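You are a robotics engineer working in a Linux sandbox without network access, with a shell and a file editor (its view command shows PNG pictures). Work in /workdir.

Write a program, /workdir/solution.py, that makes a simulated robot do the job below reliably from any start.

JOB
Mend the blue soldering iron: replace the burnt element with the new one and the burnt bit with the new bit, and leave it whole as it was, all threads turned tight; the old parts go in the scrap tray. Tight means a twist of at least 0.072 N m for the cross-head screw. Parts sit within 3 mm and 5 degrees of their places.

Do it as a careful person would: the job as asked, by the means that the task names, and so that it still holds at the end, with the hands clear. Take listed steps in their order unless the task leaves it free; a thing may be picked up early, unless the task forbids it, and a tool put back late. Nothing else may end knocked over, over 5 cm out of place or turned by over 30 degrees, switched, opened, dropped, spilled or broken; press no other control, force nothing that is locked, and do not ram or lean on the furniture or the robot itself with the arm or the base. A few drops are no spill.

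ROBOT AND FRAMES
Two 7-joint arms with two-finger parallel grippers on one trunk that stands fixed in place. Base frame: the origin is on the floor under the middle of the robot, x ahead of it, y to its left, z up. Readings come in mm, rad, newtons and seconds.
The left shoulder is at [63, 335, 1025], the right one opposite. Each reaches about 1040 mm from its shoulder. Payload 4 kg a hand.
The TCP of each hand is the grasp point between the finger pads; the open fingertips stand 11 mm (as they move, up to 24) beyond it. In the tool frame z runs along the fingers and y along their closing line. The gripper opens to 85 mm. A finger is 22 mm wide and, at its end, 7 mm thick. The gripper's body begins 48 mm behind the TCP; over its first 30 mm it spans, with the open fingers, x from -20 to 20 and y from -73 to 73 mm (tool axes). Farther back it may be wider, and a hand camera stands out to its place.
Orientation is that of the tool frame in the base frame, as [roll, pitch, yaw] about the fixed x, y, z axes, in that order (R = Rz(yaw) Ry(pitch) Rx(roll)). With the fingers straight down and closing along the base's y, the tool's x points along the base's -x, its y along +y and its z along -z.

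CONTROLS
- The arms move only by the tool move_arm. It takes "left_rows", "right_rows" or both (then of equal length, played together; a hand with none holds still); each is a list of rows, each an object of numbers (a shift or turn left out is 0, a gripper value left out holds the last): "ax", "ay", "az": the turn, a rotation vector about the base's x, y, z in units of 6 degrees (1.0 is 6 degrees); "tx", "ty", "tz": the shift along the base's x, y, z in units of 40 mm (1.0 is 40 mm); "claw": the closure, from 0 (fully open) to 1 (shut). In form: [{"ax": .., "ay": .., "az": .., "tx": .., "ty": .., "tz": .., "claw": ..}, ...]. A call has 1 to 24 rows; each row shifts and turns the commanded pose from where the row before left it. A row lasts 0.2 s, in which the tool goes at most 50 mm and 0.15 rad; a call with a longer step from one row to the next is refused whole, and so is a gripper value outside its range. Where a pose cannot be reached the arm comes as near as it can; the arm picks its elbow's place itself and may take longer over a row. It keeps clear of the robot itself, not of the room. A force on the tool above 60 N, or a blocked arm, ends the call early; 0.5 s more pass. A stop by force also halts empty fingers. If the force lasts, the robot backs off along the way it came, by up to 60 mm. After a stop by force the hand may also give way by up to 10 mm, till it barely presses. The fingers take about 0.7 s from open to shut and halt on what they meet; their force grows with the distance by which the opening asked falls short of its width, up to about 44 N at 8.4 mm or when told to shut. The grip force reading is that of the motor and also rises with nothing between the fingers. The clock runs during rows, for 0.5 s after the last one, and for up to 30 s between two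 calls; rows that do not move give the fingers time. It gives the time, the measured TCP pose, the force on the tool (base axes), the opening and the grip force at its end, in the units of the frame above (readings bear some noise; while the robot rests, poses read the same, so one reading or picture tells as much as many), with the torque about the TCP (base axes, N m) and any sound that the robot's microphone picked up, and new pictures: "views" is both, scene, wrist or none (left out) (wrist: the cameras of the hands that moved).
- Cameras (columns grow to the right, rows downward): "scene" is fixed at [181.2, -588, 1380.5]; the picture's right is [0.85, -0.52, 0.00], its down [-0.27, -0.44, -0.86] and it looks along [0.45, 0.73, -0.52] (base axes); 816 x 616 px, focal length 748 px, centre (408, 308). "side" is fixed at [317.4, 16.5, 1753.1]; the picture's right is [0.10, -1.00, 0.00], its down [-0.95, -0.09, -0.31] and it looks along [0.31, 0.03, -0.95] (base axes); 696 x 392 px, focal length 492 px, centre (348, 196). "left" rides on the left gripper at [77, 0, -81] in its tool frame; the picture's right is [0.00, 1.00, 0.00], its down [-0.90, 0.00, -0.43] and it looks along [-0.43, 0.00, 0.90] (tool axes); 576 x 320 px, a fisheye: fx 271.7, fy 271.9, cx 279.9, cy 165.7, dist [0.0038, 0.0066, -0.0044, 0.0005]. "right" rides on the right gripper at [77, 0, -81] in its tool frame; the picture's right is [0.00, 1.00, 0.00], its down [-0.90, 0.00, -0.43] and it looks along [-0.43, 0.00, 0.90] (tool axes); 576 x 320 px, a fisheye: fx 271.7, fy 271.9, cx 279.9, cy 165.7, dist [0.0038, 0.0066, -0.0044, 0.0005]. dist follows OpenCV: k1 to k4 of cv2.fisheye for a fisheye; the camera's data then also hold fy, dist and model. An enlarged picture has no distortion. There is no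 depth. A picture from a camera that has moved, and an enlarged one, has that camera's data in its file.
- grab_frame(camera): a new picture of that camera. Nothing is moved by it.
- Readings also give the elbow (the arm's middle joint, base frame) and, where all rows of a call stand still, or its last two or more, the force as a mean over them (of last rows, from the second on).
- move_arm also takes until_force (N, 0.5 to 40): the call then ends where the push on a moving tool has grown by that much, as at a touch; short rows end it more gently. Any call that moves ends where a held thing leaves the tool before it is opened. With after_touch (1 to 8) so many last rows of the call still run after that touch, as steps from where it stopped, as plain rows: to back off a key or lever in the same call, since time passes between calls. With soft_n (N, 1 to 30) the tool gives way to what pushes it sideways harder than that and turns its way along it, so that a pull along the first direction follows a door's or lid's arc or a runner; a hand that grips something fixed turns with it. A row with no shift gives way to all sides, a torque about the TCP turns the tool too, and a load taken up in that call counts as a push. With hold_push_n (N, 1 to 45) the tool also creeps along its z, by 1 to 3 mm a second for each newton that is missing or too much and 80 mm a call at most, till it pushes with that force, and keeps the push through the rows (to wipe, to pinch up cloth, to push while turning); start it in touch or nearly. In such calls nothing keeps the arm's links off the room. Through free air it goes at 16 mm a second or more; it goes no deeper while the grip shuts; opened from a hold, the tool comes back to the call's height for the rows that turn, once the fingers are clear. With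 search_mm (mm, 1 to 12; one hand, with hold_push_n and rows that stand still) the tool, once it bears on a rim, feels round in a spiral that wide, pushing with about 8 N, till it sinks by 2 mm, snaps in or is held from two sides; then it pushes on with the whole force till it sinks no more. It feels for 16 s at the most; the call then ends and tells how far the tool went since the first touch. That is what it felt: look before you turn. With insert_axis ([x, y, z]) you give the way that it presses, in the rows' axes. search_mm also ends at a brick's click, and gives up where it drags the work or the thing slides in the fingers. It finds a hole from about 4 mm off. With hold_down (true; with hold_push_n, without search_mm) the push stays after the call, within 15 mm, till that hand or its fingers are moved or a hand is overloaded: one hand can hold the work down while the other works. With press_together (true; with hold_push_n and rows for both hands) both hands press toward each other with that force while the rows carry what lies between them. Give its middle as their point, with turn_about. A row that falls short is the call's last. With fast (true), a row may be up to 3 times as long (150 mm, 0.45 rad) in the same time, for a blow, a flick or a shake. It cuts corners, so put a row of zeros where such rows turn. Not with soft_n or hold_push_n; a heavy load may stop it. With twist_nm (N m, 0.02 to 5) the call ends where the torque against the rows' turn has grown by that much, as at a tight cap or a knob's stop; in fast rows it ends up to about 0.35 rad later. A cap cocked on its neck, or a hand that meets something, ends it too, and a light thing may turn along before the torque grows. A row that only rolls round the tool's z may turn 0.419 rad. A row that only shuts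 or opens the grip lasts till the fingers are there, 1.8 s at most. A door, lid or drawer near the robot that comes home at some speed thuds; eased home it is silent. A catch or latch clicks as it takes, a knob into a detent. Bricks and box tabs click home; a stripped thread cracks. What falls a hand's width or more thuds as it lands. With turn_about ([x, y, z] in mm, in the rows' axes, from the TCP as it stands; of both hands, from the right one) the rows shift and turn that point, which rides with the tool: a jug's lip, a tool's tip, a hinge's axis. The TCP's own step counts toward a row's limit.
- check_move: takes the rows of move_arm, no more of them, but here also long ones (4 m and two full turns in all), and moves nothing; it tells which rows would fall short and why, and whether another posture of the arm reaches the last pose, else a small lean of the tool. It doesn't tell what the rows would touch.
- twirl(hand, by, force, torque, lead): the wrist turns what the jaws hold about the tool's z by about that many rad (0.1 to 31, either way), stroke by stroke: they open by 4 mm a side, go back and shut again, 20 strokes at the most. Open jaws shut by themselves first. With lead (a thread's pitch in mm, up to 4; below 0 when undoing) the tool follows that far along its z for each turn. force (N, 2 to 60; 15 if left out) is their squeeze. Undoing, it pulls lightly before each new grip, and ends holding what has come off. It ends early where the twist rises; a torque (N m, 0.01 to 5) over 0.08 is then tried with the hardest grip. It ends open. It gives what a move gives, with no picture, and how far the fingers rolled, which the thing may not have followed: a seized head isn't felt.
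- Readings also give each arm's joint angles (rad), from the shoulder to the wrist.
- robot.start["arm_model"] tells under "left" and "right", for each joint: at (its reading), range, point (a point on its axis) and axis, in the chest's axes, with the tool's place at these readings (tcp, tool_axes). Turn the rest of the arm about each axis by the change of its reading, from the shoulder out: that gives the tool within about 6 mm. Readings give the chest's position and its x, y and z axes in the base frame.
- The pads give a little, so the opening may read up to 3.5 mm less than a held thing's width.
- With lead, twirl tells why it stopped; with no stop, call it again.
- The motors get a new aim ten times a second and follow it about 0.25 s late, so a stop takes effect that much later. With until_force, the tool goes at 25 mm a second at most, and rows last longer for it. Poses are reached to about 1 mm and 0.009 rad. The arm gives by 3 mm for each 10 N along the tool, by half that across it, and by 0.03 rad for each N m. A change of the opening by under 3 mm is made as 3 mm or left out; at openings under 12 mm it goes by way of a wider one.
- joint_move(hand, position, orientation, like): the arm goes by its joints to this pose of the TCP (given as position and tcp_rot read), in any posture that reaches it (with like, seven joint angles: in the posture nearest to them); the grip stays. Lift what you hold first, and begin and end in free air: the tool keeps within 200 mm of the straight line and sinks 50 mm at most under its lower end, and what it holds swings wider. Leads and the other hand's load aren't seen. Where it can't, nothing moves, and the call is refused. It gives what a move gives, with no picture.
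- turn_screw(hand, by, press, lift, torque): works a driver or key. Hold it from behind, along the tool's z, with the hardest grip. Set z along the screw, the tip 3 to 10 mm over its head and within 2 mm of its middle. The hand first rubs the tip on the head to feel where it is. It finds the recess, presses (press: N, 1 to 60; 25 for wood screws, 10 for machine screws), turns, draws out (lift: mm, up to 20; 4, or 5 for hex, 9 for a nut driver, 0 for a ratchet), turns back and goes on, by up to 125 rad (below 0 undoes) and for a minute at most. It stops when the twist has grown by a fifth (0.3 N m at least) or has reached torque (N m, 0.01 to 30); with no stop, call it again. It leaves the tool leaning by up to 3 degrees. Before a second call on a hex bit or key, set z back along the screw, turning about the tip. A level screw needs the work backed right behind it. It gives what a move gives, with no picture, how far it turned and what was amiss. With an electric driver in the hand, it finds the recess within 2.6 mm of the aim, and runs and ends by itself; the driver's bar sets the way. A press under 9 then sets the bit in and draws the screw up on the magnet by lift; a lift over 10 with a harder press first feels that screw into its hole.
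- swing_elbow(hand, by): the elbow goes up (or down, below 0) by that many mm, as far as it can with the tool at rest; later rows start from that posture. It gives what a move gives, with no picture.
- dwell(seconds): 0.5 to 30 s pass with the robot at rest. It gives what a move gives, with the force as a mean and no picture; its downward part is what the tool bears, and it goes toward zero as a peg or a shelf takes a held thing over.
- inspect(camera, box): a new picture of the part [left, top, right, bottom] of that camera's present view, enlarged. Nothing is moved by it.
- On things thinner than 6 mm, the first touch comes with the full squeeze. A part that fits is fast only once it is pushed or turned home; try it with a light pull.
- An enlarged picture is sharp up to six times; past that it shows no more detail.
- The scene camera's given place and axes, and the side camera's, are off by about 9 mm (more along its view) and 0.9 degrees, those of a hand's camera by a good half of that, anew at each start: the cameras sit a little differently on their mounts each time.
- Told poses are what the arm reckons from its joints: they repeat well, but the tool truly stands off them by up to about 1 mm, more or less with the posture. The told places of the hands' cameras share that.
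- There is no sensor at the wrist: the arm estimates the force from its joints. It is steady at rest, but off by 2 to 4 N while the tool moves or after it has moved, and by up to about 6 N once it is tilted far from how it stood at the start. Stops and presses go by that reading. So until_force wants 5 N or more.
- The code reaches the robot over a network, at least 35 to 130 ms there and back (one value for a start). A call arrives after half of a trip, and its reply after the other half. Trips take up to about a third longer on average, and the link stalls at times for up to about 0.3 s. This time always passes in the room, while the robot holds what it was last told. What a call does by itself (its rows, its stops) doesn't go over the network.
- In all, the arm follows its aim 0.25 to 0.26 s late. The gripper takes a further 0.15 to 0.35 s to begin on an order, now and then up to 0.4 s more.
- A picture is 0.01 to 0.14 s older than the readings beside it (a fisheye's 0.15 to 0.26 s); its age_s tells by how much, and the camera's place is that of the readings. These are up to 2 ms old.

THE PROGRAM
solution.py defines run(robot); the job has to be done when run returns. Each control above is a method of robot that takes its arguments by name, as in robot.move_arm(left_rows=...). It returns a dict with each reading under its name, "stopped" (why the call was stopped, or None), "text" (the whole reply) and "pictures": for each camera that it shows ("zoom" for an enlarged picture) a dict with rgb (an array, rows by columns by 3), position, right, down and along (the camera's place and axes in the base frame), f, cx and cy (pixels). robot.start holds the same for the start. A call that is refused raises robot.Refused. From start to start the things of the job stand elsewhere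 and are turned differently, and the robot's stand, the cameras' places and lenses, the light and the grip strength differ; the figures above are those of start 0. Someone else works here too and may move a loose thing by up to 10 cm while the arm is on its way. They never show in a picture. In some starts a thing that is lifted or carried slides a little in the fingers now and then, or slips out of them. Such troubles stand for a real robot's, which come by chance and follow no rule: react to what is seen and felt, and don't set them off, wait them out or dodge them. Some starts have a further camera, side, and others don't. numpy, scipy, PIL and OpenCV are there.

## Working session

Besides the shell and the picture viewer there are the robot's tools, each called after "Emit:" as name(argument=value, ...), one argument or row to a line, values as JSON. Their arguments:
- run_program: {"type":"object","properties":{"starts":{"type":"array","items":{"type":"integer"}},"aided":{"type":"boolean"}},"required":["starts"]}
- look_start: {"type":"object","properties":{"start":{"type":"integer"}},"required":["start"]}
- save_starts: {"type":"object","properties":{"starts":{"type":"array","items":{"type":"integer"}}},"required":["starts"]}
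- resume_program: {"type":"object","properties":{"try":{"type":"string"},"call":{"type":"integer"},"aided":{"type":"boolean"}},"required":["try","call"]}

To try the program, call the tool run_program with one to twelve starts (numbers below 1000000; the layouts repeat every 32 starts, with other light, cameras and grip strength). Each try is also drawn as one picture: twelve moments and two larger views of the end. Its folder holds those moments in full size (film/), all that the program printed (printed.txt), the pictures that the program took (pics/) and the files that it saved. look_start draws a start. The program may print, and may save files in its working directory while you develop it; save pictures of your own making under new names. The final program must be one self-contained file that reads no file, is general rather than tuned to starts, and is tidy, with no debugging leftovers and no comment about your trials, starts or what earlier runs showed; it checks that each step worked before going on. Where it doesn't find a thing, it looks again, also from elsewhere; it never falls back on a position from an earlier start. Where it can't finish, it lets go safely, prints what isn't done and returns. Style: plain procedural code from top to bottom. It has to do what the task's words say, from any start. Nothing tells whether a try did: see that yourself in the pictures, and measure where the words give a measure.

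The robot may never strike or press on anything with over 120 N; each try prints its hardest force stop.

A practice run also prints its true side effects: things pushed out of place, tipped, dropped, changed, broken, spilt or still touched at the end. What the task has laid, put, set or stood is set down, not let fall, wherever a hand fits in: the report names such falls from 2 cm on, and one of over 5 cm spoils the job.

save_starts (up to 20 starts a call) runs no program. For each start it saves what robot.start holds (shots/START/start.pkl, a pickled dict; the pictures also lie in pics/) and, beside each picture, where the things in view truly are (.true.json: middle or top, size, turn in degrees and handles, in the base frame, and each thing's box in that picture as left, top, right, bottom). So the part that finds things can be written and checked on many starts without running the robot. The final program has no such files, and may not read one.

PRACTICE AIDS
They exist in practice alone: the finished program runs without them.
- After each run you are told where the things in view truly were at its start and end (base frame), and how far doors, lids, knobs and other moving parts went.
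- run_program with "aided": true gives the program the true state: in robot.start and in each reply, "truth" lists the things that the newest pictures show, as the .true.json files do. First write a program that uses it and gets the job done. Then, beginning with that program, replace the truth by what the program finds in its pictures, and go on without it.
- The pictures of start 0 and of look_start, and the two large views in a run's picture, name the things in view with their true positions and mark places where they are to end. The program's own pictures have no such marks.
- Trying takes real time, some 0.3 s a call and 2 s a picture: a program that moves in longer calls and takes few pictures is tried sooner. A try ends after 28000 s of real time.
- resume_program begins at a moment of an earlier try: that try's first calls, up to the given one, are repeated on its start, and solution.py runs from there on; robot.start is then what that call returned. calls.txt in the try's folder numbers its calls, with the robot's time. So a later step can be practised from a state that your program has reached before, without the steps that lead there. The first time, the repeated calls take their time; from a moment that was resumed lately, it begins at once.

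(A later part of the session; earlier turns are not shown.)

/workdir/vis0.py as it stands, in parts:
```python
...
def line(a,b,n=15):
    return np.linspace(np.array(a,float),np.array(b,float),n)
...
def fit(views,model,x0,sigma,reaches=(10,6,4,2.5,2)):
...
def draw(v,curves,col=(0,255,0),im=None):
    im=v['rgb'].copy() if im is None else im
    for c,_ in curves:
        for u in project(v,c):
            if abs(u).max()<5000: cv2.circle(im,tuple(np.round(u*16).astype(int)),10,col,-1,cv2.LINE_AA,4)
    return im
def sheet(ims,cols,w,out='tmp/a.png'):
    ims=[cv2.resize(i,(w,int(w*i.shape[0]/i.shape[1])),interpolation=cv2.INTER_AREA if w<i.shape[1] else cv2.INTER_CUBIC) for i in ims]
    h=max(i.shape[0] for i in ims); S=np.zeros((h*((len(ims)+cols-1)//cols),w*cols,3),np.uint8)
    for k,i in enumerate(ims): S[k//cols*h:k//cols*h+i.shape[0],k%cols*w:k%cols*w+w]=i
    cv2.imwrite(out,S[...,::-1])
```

View /workdir/tmp/a.png

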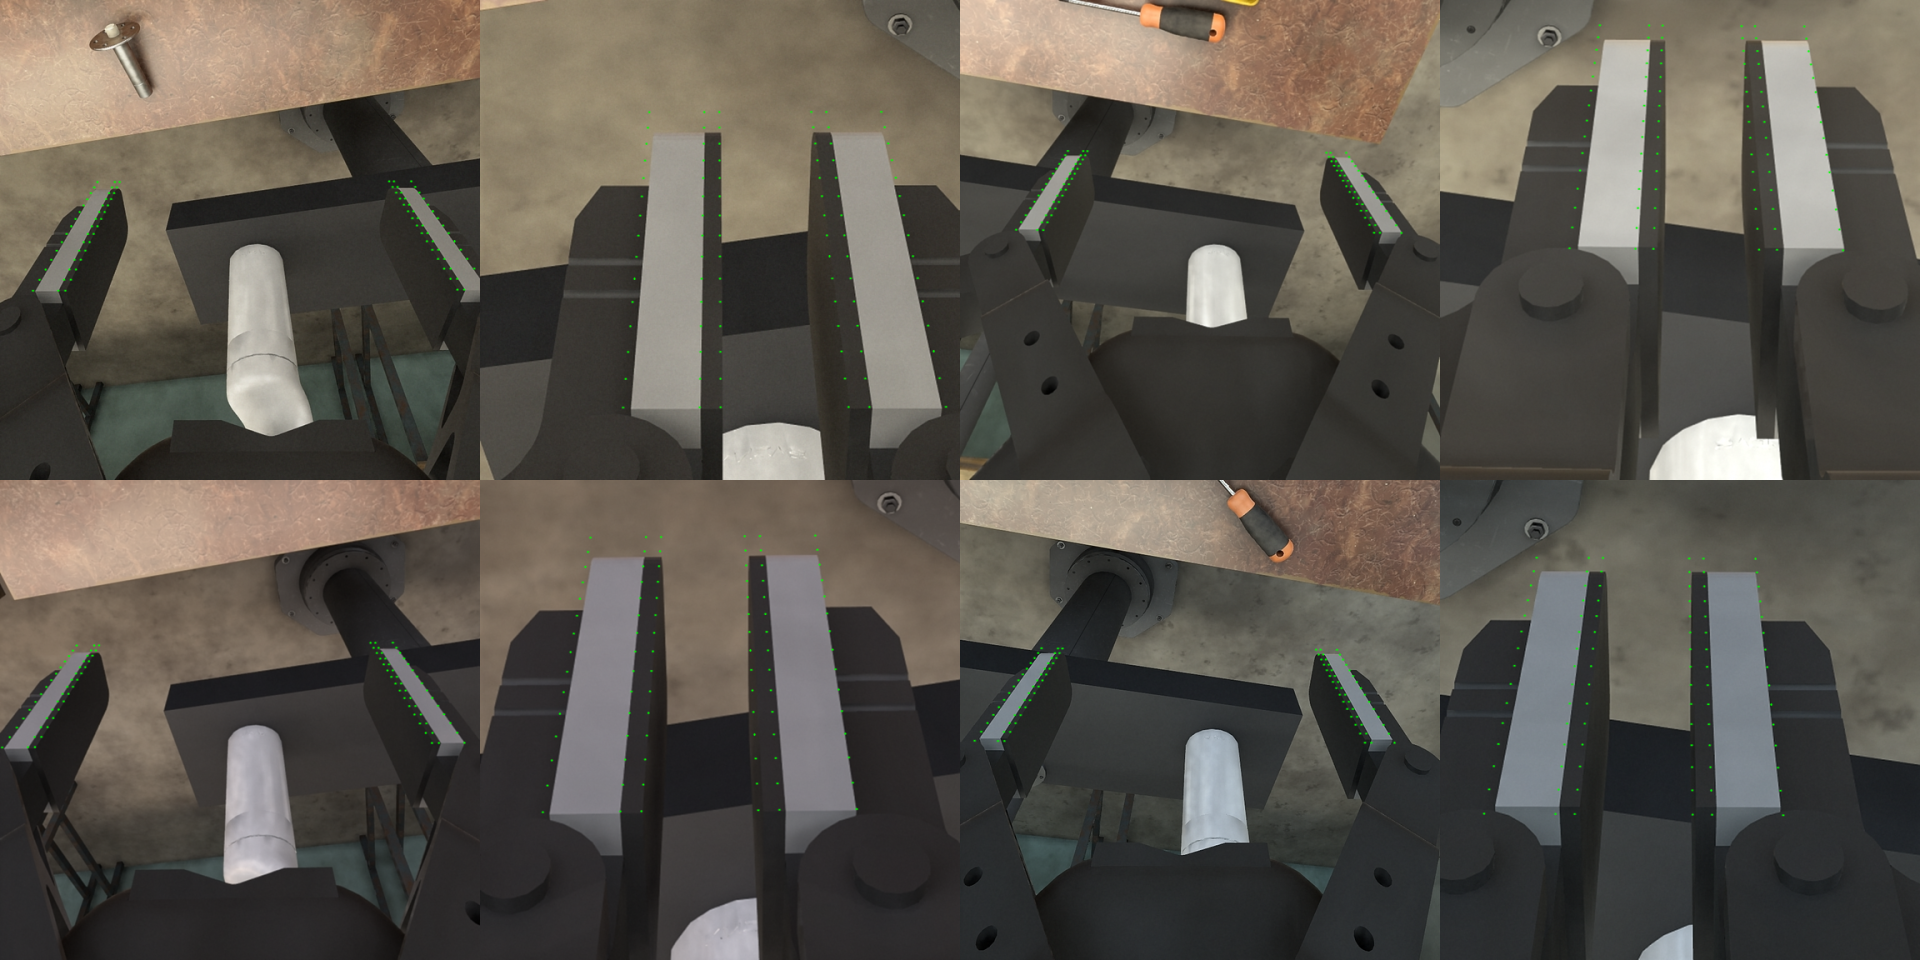

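```bash
cd /workdir; cat > cal2.py <<'E'
from vis0 import *
import pickle
items=pickle.load(open('tmp/items.pkl','rb'))
def tipz(w): return 11+np.sqrt(57.5**2-(w/2-5.7)**2)-44
def pads(g,t,w):
    b,c,top,bot,dw,dz,dw2=g
    z=tipz(w)+(dz if w>50 else 0); out=[]
    h=w/2+(dw if w>50 else 0)
    for s in(-1,1):
        P=lambda y,zz:np.array([11,s*(h+y),z+zz])-t
        out+=[(line(P(b,-36),P(b,-5),20),s),(line(P(c,-36),P(c,-13),15),-s),(line(P(.3,top),P(c-.5,top),8),0),(line(P(b+.5,bot),P(c-.5,bot),8),0)]
    return out
g=np.array([1.5,6.6,-2.5,-37.5,0,0,0]); T=[np.zeros(3) for _ in items]
for it in range(4):
    for k,(st,h,x,x2,vs) in enumerate(items):
        T[k],q=fit(vs,lambda t,v:pads(g,t,v['w']),T[k],[5,5,5],(12,8,4,2,2) if it==0 else (3,2))
        if it==3: 
            each=[fit([v],lambda t,v:pads(g,t,v['w']),T[k],[5,5,5],(3,2))[0]-T[k] for v in vs]
            print(st,h,T[k],round(q,2),T[k]+x[:3]-x2[:3],[v['w'] for v in vs],each)
        for v in vs: v['t']=T[k]
    m=np.mean(T,0)*[1,0,1]
    if it<3:
      for k,(st,h,x,x2,vs) in enumerate(items):
        T[k]=T[k]-m*[0,0,0]
        for v in vs: v['t']=T[k]
    g,q=fit([v for i in items for v in i[4]],lambda g,v:pads(g,v['t'],v['w']),g,[1]*7,(4,3,2)); print(g,q,m)
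sheet([draw(v,pads(g,v['t'],v['w'])) for i in items[:2] for v in i[4]],4,480)
E
python3 cal2.py
```

```text
[  1.49   6.64  -2.5  -37.5   -0.16  -0.34   0.  ] 0.28162328866981956 [ 1.84  0.   -2.28]
[  1.49   6.65  -2.5  -37.5   -0.19  -0.34   0.  ] 0.28024710412186254 [ 1.84  0.   -2.28]
[  1.5    6.65  -2.5  -37.5   -0.23  -0.34   0.  ] 0.2785623676780863 [ 1.83  0.   -2.28]
1 left [ 1.78 -0.26 -1.5 ] 0.29 [ 1.57 -0.57 -1.47] [85.2, 9.2] [array([-0.65, -0.12,  0.47]), array([-0.01,  0.  ,  0.01])]
1 right [ 1.76  0.17 -2.31] 0.31 [ 2.31  0.24 -2.58] [85.2, 8.8] [array([-0.28,  0.09,  0.31]), array([ 0.02, -0.  , -0.03])]
5 left [ 1.83  0.46 -1.72] 0.24 [ 2.07  0.25 -2.24] [85.1, 8.3] [array([-0.14,  0.05,  0.32]), array([ 0.01,  0.  , -0.02])]
5 right [ 1.9  -0.22 -2.83] 0.34 [ 1.86 -0.35 -2.05] [85.1, 9.1] [array([-0.11,  0.76,  0.13]), array([ 0.,  0., -0.])]
8 left [ 1.71  0.32 -2.81] 0.28 [ 2.1  -0.24 -3.5 ] [85.1, 8.7] [array([-0.18,  0.21,  0.22]), array([ 0.07,  0.01, -0.08])]
8 right [ 2.31 -0.23 -2.36] 0.24 [ 2.29 -0.21 -1.66] [85.1, 8.0] [array([ 0.14, -0.55, -0.13]), array([-0.02,  0.  ,  0.03])]
17 left [ 1.78  0.2  -2.45] 0.3 [ 1.66 -0.06 -1.35] [85.1, 9.2] [array([0.01, 0.18, 0.03]), array([ 0.01, -0.  , -0.01])]
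17 right [ 1.98  0.3  -2.42] 0.26 [ 2.31  0.47 -3.19] [85.1, 8.5] [array([-0.65,  0.67,  0.63]), array([ 0.02, -0.01, -0.03])]
20 left [ 1.89  0.26 -2.13] 0.3 [ 1.9  -0.01 -1.96] [85.2, 8.0] [array([-0.25,  0.1 ,  0.22]), array([ 0.02, -0.02, -0.02])]
20 right [ 1.89  0.5  -2.63] 0.26 [ 2.12  0.41 -2.1 ] [85.2, 8.3] [array([-0.14,  0.11,  0.08]), array([-0.01, -0.  ,  0.02])]
27 left [ 1.34  0.13 -2.04] 0.24 [ 2.26  0.42 -0.77] [85.2, 9.2] [array([-0.73, -0.24,  0.58]), array([ 0.03, -0.  , -0.04])]
27 right [ 1.81  0.05 -2.1 ] 0.28 [ 2.44  0.09 -2.18] [85.2, 9.2] [array([ 0.02,  0.11, -0.02]), array([ 0., -0., -0.])]
[  1.5    6.65  -2.5  -37.5   -0.24  -0.34   0.  ] 0.2782675075371658 [ 1.83  0.   -2.28]
```

```bash
cd /workdir; sed -i 's/P(b,-5),20),s)/P(b,-5),20),-s)/; s/P(c,-13),15),-s)/P(c,-13),15),s)/' cal2.py; python3 cal2.py
```

```text
[  1.57   6.6   -3.32 -37.5   -0.04   0.03   0.  ] 0.7602973319706127 [-0.16 -0.    0.  ]
[  1.58   6.59  -3.52 -37.5   -0.04   0.03   0.  ] 0.8242640740685531 [-0.14 -0.   -0.05]
[  1.58   6.6   -3.53 -37.5   -0.04   0.03   0.  ] 0.8178434495342182 [-0.15 -0.   -0.05]
1 left [-0.02 -0.12  0.17] 0.89 [-0.23 -0.42  0.19] [85.2, 9.2] [array([-0.04,  0.04,  0.04]), array([ 0.18, -0.02, -0.17])]
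1 right [-0.43 -0.34  0.31] 0.82 [ 0.12 -0.26  0.03] [85.2, 8.8] [array([ 0.  , -0.  , -0.03]), array([-0.38, -0.04,  0.45])]
5 left [-0.18 -0.34  0.39] 0.8 [ 0.06 -0.55 -0.13] [85.1, 8.3] [array([ 0.01,  0.05, -0.09]), array([ 0.13, -0.02, -0.17])]
5 right [-0.09 -0.3  -0.7 ] 0.99 [-0.13 -0.43  0.08] [85.1, 9.1] [array([-0.06, -0.03,  0.09]), array([ 0.17,  0.01, -0.21])]
8 left [-0.28 -0.3   0.24] 0.56 [ 0.11 -0.86 -0.45] [85.1, 8.7] [array([ 0.04, -0.08, -0.23]), array([-0.55, -0.13,  0.59])]
8 right [ 0.18 -0.18 -0.02] 0.94 [ 0.16 -0.16  0.69] [85.1, 8.0] [array([ 0.05,  0.14, -0.16]), array([-0.02, -0.  ,  0.02])]
17 left [-0.2  -0.49 -0.47] 0.86 [-0.31 -0.75  0.63] [85.1, 9.2] [array([ 0.04,  0.02, -0.06]), array([-0.25,  0.01,  0.26])]
17 right [-0.04 -0.37 -0.27] 0.81 [ 0.29 -0.2  -1.04] [85.1, 8.5] [array([-0.05,  0.01,  0.09]), array([ 0.34, -0.04, -0.37])]
20 left [ 0.05 -0.36 -0.17] 0.8 [ 0.07 -0.63  0.  ] [85.2, 8.0] [array([-0.02, -0.01,  0.01]), array([ 0.47, -0.06, -0.51])]
20 right [ 0.01 -0.46 -0.53] 0.94 [ 0.23 -0.54  0.  ] [85.2, 8.3] [array([ 0.09, -0.03, -0.19]), array([-0.17, -0.02,  0.2 ])]
27 left [-0.56 -0.32 -0.24] 0.9 [ 0.36 -0.03  1.03] [85.2, 9.2] [array([-0.01,  0.01,  0.05]), array([ 0.02, -0.  , -0.02])]
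27 right [-0.27 -0.48  0.13] 0.79 [ 0.35 -0.44  0.05] [85.2, 9.2] [array([ 0.04,  0.03, -0.03]), array([-0.39, -0.05,  0.42])]
[  1.58   6.6   -3.53 -37.5   -0.04   0.03   0.  ] 0.8422867944209191 [-0.15 -0.   -0.1 ]
```

```bash
cd /workdir; cat > t1.py <<'E'
import cv2,json,numpy as np
def L(f): return cv2.imread(f+'.png',0),json.load(open(f+'.json'))
def cmp(a,b):
    (A,ja),(B,jb)=L(a),L(b)
    s=ja['f']/jb['f']
    B2=cv2.GaussianBlur(B,(0,0),.4/s)
    M=np.array([[1/s,0,jb['cx']-ja['cx']/s],[0,1/s,jb['cy']-ja['cy']/s]])
    W=cv2.warpAffine(B2,M,A.shape[::-1],flags=cv2.INTER_LINEAR|cv2.WARP_INVERSE_MAP)
    m=cv2.erode(cv2.warpAffine(np.ones_like(B),M,A.shape[::-1],flags=cv2.INTER_NEAREST|cv2.WARP_INVERSE_MAP),np.ones((9,9)))
    _,w=cv2.findTransformECC(A.astype(np.float32),W.astype(np.float32),np.eye(2,3,dtype=np.float32),cv2.MOTION_TRANSLATION,(3,100,1e-6),m,1)
    print(s,w[:,2],'delta',w[:,2]/(1-s))
d='runs/004_start0/pics/'
cmp(d+'000_scene',d+'003_zoom');cmp(d+'001_zoom',d+'002_zoom');cmp(d+'002_zoom',d+'003_zoom')
E
python3 t1.py; cat runs/004_start0/pics/008_zoom.json; cat runs/010_start1/calls.txt | head -12
```

```text
0.17045273303105563 [0.4523323 0.4835114] delta [0.54527605 0.5828618 ]
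0.6666825798443692 [0.22380984 0.2480894 ] delta [0.6714616 0.7443037]
0.4772722094374445 [0.27142063 0.2758095 ] delta [0.51923895 0.52763504]
{"position": [513.6, 120.6, 1124.6], "right": [-0.0003, 1.0, 0.0001], "down": [0.9035, 0.0001, 0.4286], "along": [0.4286, 0.0002, -0.9035], "f": 921.2, "cx": 287.4, "cy": 290.4, "age_s": 0.213}1 3.4 s move_arm
2 4.4 s dwell
3 8.1 s move_arm
4 9.2 s dwell
5 9.2 s inspect
6 9.3 s inspect
7 9.3 s grab_frame
8 9.4 s grab_frame
9 9.4 s inspect
10 9.5 s inspect
11 10.9 s move_arm
12 11.9 s dwell
```

```bash
cd /workdir; ls; cat lib0.py; echo ------; cat kin.py; echo -----; cat vis0.py
```

```text
cal0.py
cal1.py
cal2.py
e.py
kin.py
lib0.py
pics
runs
shots
solution.py
start0
t1.py
tmp
tools_sheet.py
vis0.py
import numpy as np, cv2, json, pickle, time
from scipy.spatial.transform import Rotation as Rot
np.set_printoptions(precision=2, suppress=True, linewidth=200)
S={'T':{}}
Z=np.array([0,0,1.])
def note(r,say=None):
    for h in ('left','right'):
        if h+'_position' in r:
            S[h]=(np.array(r[h+'_position'],float), Rot.from_euler('xyz',r[h+'_tcp_rot']).as_matrix())
    S['last']=r
    if r.get('truth'):
        S['truth']=r['truth']
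        for t in r['truth']: S['T'][t['name']]=t
    return r
def brief(r,h,tag=''):
    extra=[l for l in r['text'].split('\n') if not l.startswith(('left_','right_','chest','time_s','left joints','right joints'))]
    print(tag,'t',r['time_s'],h,'p',r[h+'_position'],'rot',r[h+'_tcp_rot'],'F',r[h+'_wrist_force'],'M',r[h+'_moment'],'w',r[h+'_gripper_width'],r[h+'_gripper_force'],'q',r[h+'_joint angles'],extra)
def ori(az,tilt):
    a,t=np.radians(az),np.radians(tilt); u=np.array([np.cos(a),np.sin(a),0])
    z=-np.sin(t)*u-np.cos(t)*Z; x=-np.cos(t)*u+np.sin(t)*Z
    return np.column_stack([x,np.cross(z,x),z])
def row(d=(0,0,0),w=(0,0,0),claw=None):
    t=np.array(d,float)/40; a=np.degrees(w)/6
    r={k:float(v) for k,v in zip(('tx','ty','tz','ax','ay','az'),[*t,*a])}
    if claw is not None: r['claw']=float(claw)
    return r
def rows_to(p0,R0,p,R,step=45,astep=0.14,claw=None):
    d=np.array(p,float)-p0; w=Rot.from_matrix(R@R0.T).as_rotvec()
    n=int(max(1,np.ceil(np.linalg.norm(d)/step),np.ceil(np.linalg.norm(w)/astep)))
    return [row(d/n,w/n,claw) for _ in range(n)]
def play(robot,h,rows,**kw):
    for i in range(0,len(rows),24):
        r=note(robot.move_arm(**{h+'_rows':rows[i:i+24]},**kw))
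        if r['stopped']: print('STOP',r['stopped']); break
    return r
def go(robot,h,p=None,R=None,step=45,claw=None,**kw):
    p0,R0=S[h]
    if R is None: R=R0
    if p is None: p=p0
    r=play(robot,h,rows_to(p0,R0,p,R,step,claw=claw),**kw)
    e=err(h,p,R)
    if np.linalg.norm(e[0])>2 or np.linalg.norm(e[1])>1: print('  short',h,np.array(p),e)
    return r
def fine(robot,h,p,R,n=2):
    for _ in range(n): r=go(robot,h,p,R)
    return r
def by(robot,h,d,**kw): return go(robot,h,S[h][0]+d,**kw)
def grip(robot,h,w):
    return play(robot,h,[row(claw=np.clip(1-w/85.,0,1))])
def err(h,p,R):
    return S[h][0]-p, np.degrees(Rot.from_matrix(S[h][1]@R.T).as_rotvec())
CAM=np.array([77,0,-81.]); CAL=np.array([-0.4293,0,0.9031])
def lookpose(target,dist,R):
    return np.array(target,float)-R@(CAM+CAL*dist)
def zoom(robot,cam,P,half):
    pic=robot.start['pictures'].get(cam) if cam in('scene','side') else None
    if pic is None:
        if cam in ('scene','side'):
            pic=pickle.load(open('/workdir/shots/%d/start.pkl'%START,'rb'))['pictures'][cam]
        else:
            p,R=S[cam]; pic=dict(position=p+R@CAM,right=R[:,1],down=R@[-.9031,0,-.4293],along=R@CAL,f=271.7,cx=279.9,cy=165.7,model='fisheye')
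    d=np.array(P,float)-pic['position']; c=np.array([d@pic['right'],d@pic['down'],d@pic['along']])
    if pic.get('model'):
        rr=np.hypot(*c[:2]); uv=c[:2]/rr*np.arctan2(rr,c[2])*pic['f']+[pic['cx'],pic['cy']]
    else: uv=c[:2]/c[2]*pic['f']+[pic['cx'],pic['cy']]
    s=half/np.linalg.norm(d)*pic['f']
    W,H={'scene':(816,616),'side':(696,392)}.get(cam,(576,320))
    try:
        return note(robot.inspect(camera=cam,box=[max(0,int(uv[0]-s)),max(0,int(uv[1]-s)),min(W,int(uv[0]+s)),min(H,int(uv[1]+s))]))
    except robot.Refused as e: print('zoom refused',e)
def show(*names):
    for t in S.get('truth',[]):
        if not names or any(n in t['name'] for n in names): print('   ',{k:v for k,v in t.items() if k not in('size','box')})
START=0
------
import numpy as np, pickle
from scipy.spatial.transform import Rotation as Rot
def rotv(w):
    a=np.linalg.norm(w)
    if a<1e-12: return np.eye(3)
    k=w/a; K=np.array([[0,-k[2],k[1]],[k[2],0,-k[0]],[-k[1],k[0],0]])
    return np.eye(3)+np.sin(a)*K+(1-np.cos(a))*K@K
def fk(m,q,chest=np.array([0,0,1024.8])):
    R=np.eye(3); t=chest.copy(); P=[];A=[]
    for p,a,q0,qi in zip(m['point'],m['axis'],m['at'],q):
        p=np.array(p);a=np.array(a)/np.linalg.norm(a)
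        P.append(R@p+t);A.append(R@a)
        Ri=rotv(a*(qi-q0)); t=t+R@(p-Ri@p); R=R@Ri
    return R@np.array(m['tcp'])+t, R@np.array(m['tool_axes']).T, np.array(P), np.array(A)
-----
import numpy as np,cv2
from scipy.spatial.transform import Rotation as Rot
np.set_printoptions(precision=2,suppress=True,linewidth=200)
UP=np.array([0,0,1.])
def project(v,P):
    c=(np.asarray(P,float)-v['C'])@v['A']
    return c[...,:2]/np.maximum(c[...,2:],1.0)*v['f']+v['c']
def sample(im,uv):
    s=uv.shape[:-1]
    m=uv.reshape(-1,2).astype(np.float32)
    n=len(m); pad=(-n)%1000
    m=np.vstack([m,np.zeros((pad,2),np.float32)]).reshape(-1,1000,2)
    o=cv2.remap(im,m,None,cv2.INTER_LINEAR,borderMode=cv2.BORDER_REPLICATE)
    return o.reshape((-1,)+im.shape[2:])[:n].reshape(s+im.shape[2:])
def line(a,b,n=15):
    return np.linspace(np.array(a,float),np.array(b,float),n)
def outline(v,curves):
    U=[project(v,c) for c,_ in curves]
    T=np.vstack([np.gradient(u,axis=0) for u in U]); T/=np.linalg.norm(T,axis=1,keepdims=True)+1e-9
    return np.vstack(U),T[:,::-1]*[1,-1],np.concatenate([np.full(len(c),s) for c,s in curves])
def find_edges(v,U,N,sign,reach):
    s=np.arange(-reach-1,reach+1.01,.5); T=N[:,::-1]*[1,-1]
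    pr=sum(sample(v['im'],U[:,None]+N[:,None]*s[None,:,None]+T[:,None]*k) for k in(-1.5,0,1.5))/3
    g=pr[:,2:]-pr[:,:-2]; s=s[1:-1]
    g=np.where(sign[:,None]==0,np.sqrt((g*g).mean(2)),np.maximum(g.mean(2)*sign[:,None],0))
    peak=(g[:,1:-1]>=g[:,2:])&(g[:,1:-1]>g[:,:-2])
    sc=np.sqrt(g[:,1:-1])*peak*np.exp(-.5*(s[1:-1]/(.7*reach))**2)
    k=sc.argmax(1)+1; i=np.arange(len(U)); a,b,c=g[i,k-1],g[i,k],g[i,k+1]
    off=s[k]+.5*np.clip(.5*(a-c)/np.minimum(a-2*b+c,-1e-6),-.5,.5)
    ins=(U>2).all(1)&(U<np.array(v['im'].shape[1::-1])-3).all(1)
    return off,np.clip(b/8,0,1)*(sc.max(1)>0)*ins
def fit(views,model,x0,sigma,reaches=(10,6,4,2.5,2)):
    x=np.array(x0,float); sigma=np.array(sigma,float); step=np.minimum(sigma,1)*.02
    for reach in reaches:
        J=[];O=[];W=[]
        for v in views:
            U,N,sg=outline(v,model(x,v)); off,w=find_edges(v,U,N,sg,reach)
            J.append(np.column_stack([((outline(v,model(x+d,v))[0]-U)*N).sum(1)/d.sum() for d in np.diag(step)])); O.append(off); W.append(w)
        J,O,W=np.vstack(J),np.concatenate(O),np.concatenate(W); d=np.zeros(len(x))
        for k in np.geomspace(reach,max(.6,reach/5),8):
            w=W/(1+((O-J@d)/k)**2)**2
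            d=np.linalg.solve(J.T@(J*w[:,None])+np.diag(1/sigma**2),J.T@(w*O)+(x0-x)/sigma**2)
        x=x+d
    return x,float(np.mean(W*(abs(O-J@d)<1)))
def draw(v,curves,col=(0,255,0),im=None):
    im=v['rgb'].copy() if im is None else im
    for c,_ in curves:
        for u in project(v,c):
            if abs(u).max()<5000: cv2.circle(im,tuple(np.round(u*16).astype(int)),10,col,-1,cv2.LINE_AA,4)
    return im
def sheet(ims,cols,w,out='tmp/a.png'):
    ims=[cv2.resize(i,(w,int(w*i.shape[0]/i.shape[1])),interpolation=cv2.INTER_AREA if w<i.shape[1] else cv2.INTER_CUBIC) for i in ims]
    h=max(i.shape[0] for i in ims); S=np.zeros((h*((len(ims)+cols-1)//cols),w*cols,3),np.uint8)
    for k,i in enumerate(ims): S[k//cols*h:k//cols*h+i.shape[0],k%cols*w:k%cols*w+w]=i
    cv2.imwrite(out,S[...,::-1])
```

```bash
cd /workdir; cat cal0.py; echo ------; cat cal1.py; echo -----; cat cal2.py; echo ----; cat e.py; ls runs; cat tools_sheet.py
```

```text
import pickle,numpy as np,cv2,sys,itertools,time
from scipy.optimize import least_squares
from scipy.spatial.transform import Rotation as Rot
np.set_printoptions(precision=2,suppress=True,linewidth=200)
CAM=np.array([77,0,-81.]); CR=np.array([[0,1,0],[-.9031,0,-.4293],[-.4293,0,.9031]]).T
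def topview(p,C,A,x0,y0,n,s,z=740):
    K=np.array([[p['f'],0,p['cx']],[0,p['f'],p['cy']],[0,0,1]])
    H=K@A.T@np.array([[0,s,x0-C[0]],[s,0,y0-C[1]],[0,0,z-C[2]]])
    g=cv2.cvtColor(p['rgb'],cv2.COLOR_RGB2GRAY)
    im=cv2.warpPerspective(g,H,n,flags=cv2.INTER_LINEAR|cv2.WARP_INVERSE_MAP)
    m=np.zeros_like(g); m[4:330,4:-4]=255
    m=cv2.warpPerspective(m,H,n,flags=cv2.INTER_NEAREST|cv2.WARP_INVERSE_MAP)
    return im,m,H,K
def matches(V):
    F=[]
    sift=cv2.SIFT_create(3000,contrastThreshold=0.005)
    for p,P,R in V:
        A=np.array([p['right'],p['down'],p['along']]).T
        im,m,H,K=topview(p,p['position'],A,380,-650,(1300,500),1.0)
        kp,de=sift.detectAndCompute(im,m)
        xy=np.array([k.pt for k in kp])
        ray=np.c_[xy,np.ones(len(xy))]@(np.linalg.inv(K)@H).T
        F.append((xy,de,ray/ray[:,2:]))
    M=[]
    for i,j in itertools.combinations(range(len(V)),2):
        mask=(np.linalg.norm(F[i][0][:,None]-F[j][0][None],axis=2)<40).astype(np.uint8)
        mm=cv2.BFMatcher().knnMatch(F[i][1],F[j][1],2,mask=mask)
        mm=[(m[0].queryIdx,m[0].trainIdx) for m in mm if len(m)==2 and m[0].distance<.7*m[1].distance]
        if len(mm)<15: continue
        a,b=np.array(mm).T
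        H,ok=cv2.findHomography(F[i][0][a],F[j][0][b],cv2.RANSAC,1.0)
        ok=ok.ravel()>0
        if ok.sum()>=15: M.append((i,j,F[i][2][a[ok]],F[j][2][b[ok]]))
    return M
def solve(V,M,mode,free=0):
    def cams(x):
        out=[]
        for k,(p,P,R) in enumerate(V):
            if mode=='cam': C=p['position'];A=np.array([p['right'],p['down'],p['along']]).T; R=A@CR.T
            else: C=P+R@CAM;A=R@CR
            C=C+R@x[:3]
            if free: C=C+x[7+3*k:10+3*k]
            out.append((C,R@Rot.from_rotvec(np.radians(x[3:6])).as_matrix()@CR))
        return out
    def res(x):
        c=cams(x);r=[]
        def hit(k,ray):
            d=ray@c[k][1].T; return c[k][0][:2]+d[:,:2]*((x[6]-c[k][0][2])/d[:,2:])
        for i,j,a,b in M: r.append((hit(i,a)-hit(j,b)).ravel())
        if free: r.append(x[7:]*free)
        return np.concatenate(r)
    s=least_squares(res,np.r_[np.zeros(6),740,np.zeros(3*len(V) if free else 0)],loss='soft_l1',f_scale=.5)
    return s.x,np.median(abs(s.fun))*1.48
if __name__=='__main__':
  for st in (1,5,8,17,20,27):
    D=pickle.load(open(f'runs/010_start{st}/D.pkl','rb'))
    for h in('left','right'):
        V=[(list(pics.values())[0],s[h][0],s[h][1]) for tag,s,pics,*_ in D if tag==('survey',h)]
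        t=time.time();M=matches(V)
        print(st,h,[(i,j,len(a)) for i,j,a,b in M],round(time.time()-t,1))
        for mode in('cam','tcp'): print('   ',mode,*solve(V,M,mode))
        print('    free',*solve(V,M,'cam',1))
------
from vis0 import *
import cal0,pickle
from cal0 import CAM,CR
def tipz(w): return 11+np.sqrt(57.5**2-(w/2-5.7)**2)-44
def mkview(p,x):
    return dict(rgb=p['rgb'],im=cv2.GaussianBlur(p['rgb'].astype(np.float32),(0,0),.8),C=CAM+x[:3],A=Rot.from_rotvec(np.radians(x[3:6])).as_matrix()@CR,f=p['f'],c=np.array([p['cx'],p['cy']]))
items=[]
for st in (1,5,8,17,20,27):
    D=pickle.load(open(f'runs/010_start{st}/D.pkl','rb'))
    for h in('left','right'):
        V=[(list(pics.values())[0],s[h][0],s[h][1]) for tag,s,pics,*_ in D if tag==('survey',h)]
        x=cal0.solve(V,cal0.matches(V),'cam')[0]; x2=cal0.solve(V,cal0.matches(V),'tcp')[0]
        vs=[]
        for tag,s,pics,*_ in D:
            if tag in(('open',h),('shut',h)):
                v=mkview(list(pics.values())[0],x); v['w']=s[h][2]; vs.append(v)
        items.append((st,h,x,x2,vs))
pickle.dump(items,open('tmp/items.pkl','wb'))
ims=[]
for st,h,x,x2,vs in items[:4]:
    for v in vs:
        w=v['w'];t=tipz(w)
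        cur=[(line((11,s*(w/2+y),t-37.5),(11,s*(w/2+y),t)),0) for s in(-1,1) for y in(0,1.5,7)]
        ims.append(draw(v,cur))
sheet(ims,4,480)
-----
from vis0 import *
import pickle
items=pickle.load(open('tmp/items.pkl','rb'))
def tipz(w): return 11+np.sqrt(57.5**2-(w/2-5.7)**2)-44
def pads(g,t,w):
    b,c,top,bot,dw,dz,dw2=g
    z=tipz(w)+(dz if w>50 else 0); out=[]
    h=w/2+(dw if w>50 else 0)
    for s in(-1,1):
        P=lambda y,zz:np.array([11,s*(h+y),z+zz])-t
        out+=[(line(P(b,-36),P(b,-5),20),-s),(line(P(c,-36),P(c,-13),15),s),(line(P(.3,top),P(c-.5,top),8),0),(line(P(b+.5,bot),P(c-.5,bot),8),0)]
    return out
g=np.array([1.5,6.6,-2.5,-37.5,0,0,0]); T=[np.zeros(3) for _ in items]
for it in range(4):
    for k,(st,h,x,x2,vs) in enumerate(items):
        T[k],q=fit(vs,lambda t,v:pads(g,t,v['w']),T[k],[5,5,5],(12,8,4,2,2) if it==0 else (3,2))
        if it==3: 
            each=[fit([v],lambda t,v:pads(g,t,v['w']),T[k],[5,5,5],(3,2))[0]-T[k] for v in vs]
            print(st,h,T[k],round(q,2),T[k]+x[:3]-x2[:3],[v['w'] for v in vs],each)
        for v in vs: v['t']=T[k]
    m=np.mean(T,0)*[1,0,1]
    if it<3:
      for k,(st,h,x,x2,vs) in enumerate(items):
        T[k]=T[k]-m*[0,0,0]
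        for v in vs: v['t']=T[k]
    g,q=fit([v for i in items for v in i[4]],lambda g,v:pads(g,v['t'],v['w']),g,[1]*7,(4,3,2)); print(g,q,m)
sheet([draw(v,pads(g,v['t'],v['w'])) for i in items[:2] for v in i[4]],4,480)
----
tip=np.array([-4.8,0.7,156.4])
def tipnow():
    return S['left'][0]+S['left'][1]@tip
def b2(r,tag):
    print(tag,r['time_s'],'tip',tipnow(),'F',r['left_wrist_force'],'M',r['left_moment'],'q7',r['left_joint angles'][6],r['stopped'] or '',[l for l in r['text'].split('\n') if 'sound' in l or 'heard' in l])
def sy():
    for t in S['truth']:
        if t['name']=='cross-head screw' and t['centre'][0]<615: print('    screw',t['centre'],t['yaw'],t['tilt'],t['foot_top_z'])
def spin(robot,ax,ang,dz,n,**kw):
    return play(robot,'left',[row((0,0,dz/n),ax*ang/n)]*n+[row()]*1,turn_about=[float(v) for v in S['left'][1]@tip],**kw)
def run(robot):
    note(robot.start)
    t0=time.time()
    sc=np.array([603,120,893.])
    L=Rot.from_rotvec(np.radians(6)*np.array([-0.36,-0.93,0])).as_matrix()
    ax=L@Z
    r=play(robot,'left',[row((0,0,5))]); b2(r,'up')
    for k in range(9):
        r=spin(robot,ax,-1.5*np.pi,0,21,fast=True); b2(r,'back')
        r=play(robot,'left',[row((0,0,-4))]*3); b2(r,'down')
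        r=spin(robot,ax,1.5*np.pi,0.6,21,fast=True); b2(r,'fast')
        zoom(robot,'right',sc,25); sy()
        r=play(robot,'left',[row((0,0,12))]); b2(r,'up')
    zoom(robot,'right',sc,25); sy()
    print('real',time.time()-t0)
002_start1
004_start0
005_start0
006_start0
007_start0
008_start0
009_start0
010_start1
010_start17
010_start20
010_start27
010_start5
010_start8
011_start0
012_start0
import sys
from PIL import Image
def sheet(files,out,cols,w):
    ims=[Image.open(f).convert('RGB') for f in files]
    ims=[im.resize((w,int(im.height*w/im.width)),Image.LANCZOS) for im in ims]
    h=max(i.height for i in ims)
    rows=(len(ims)+cols-1)//cols
    S=Image.new('RGB',(cols*w,rows*h))
    for i,im in enumerate(ims): S.paste(im,((i%cols)*w,(i//cols)*h))
    S.save(out)
if __name__=='__main__':
    sheet(sys.argv[4:],sys.argv[1],int(sys.argv[2]),int(sys.argv[3]))
```

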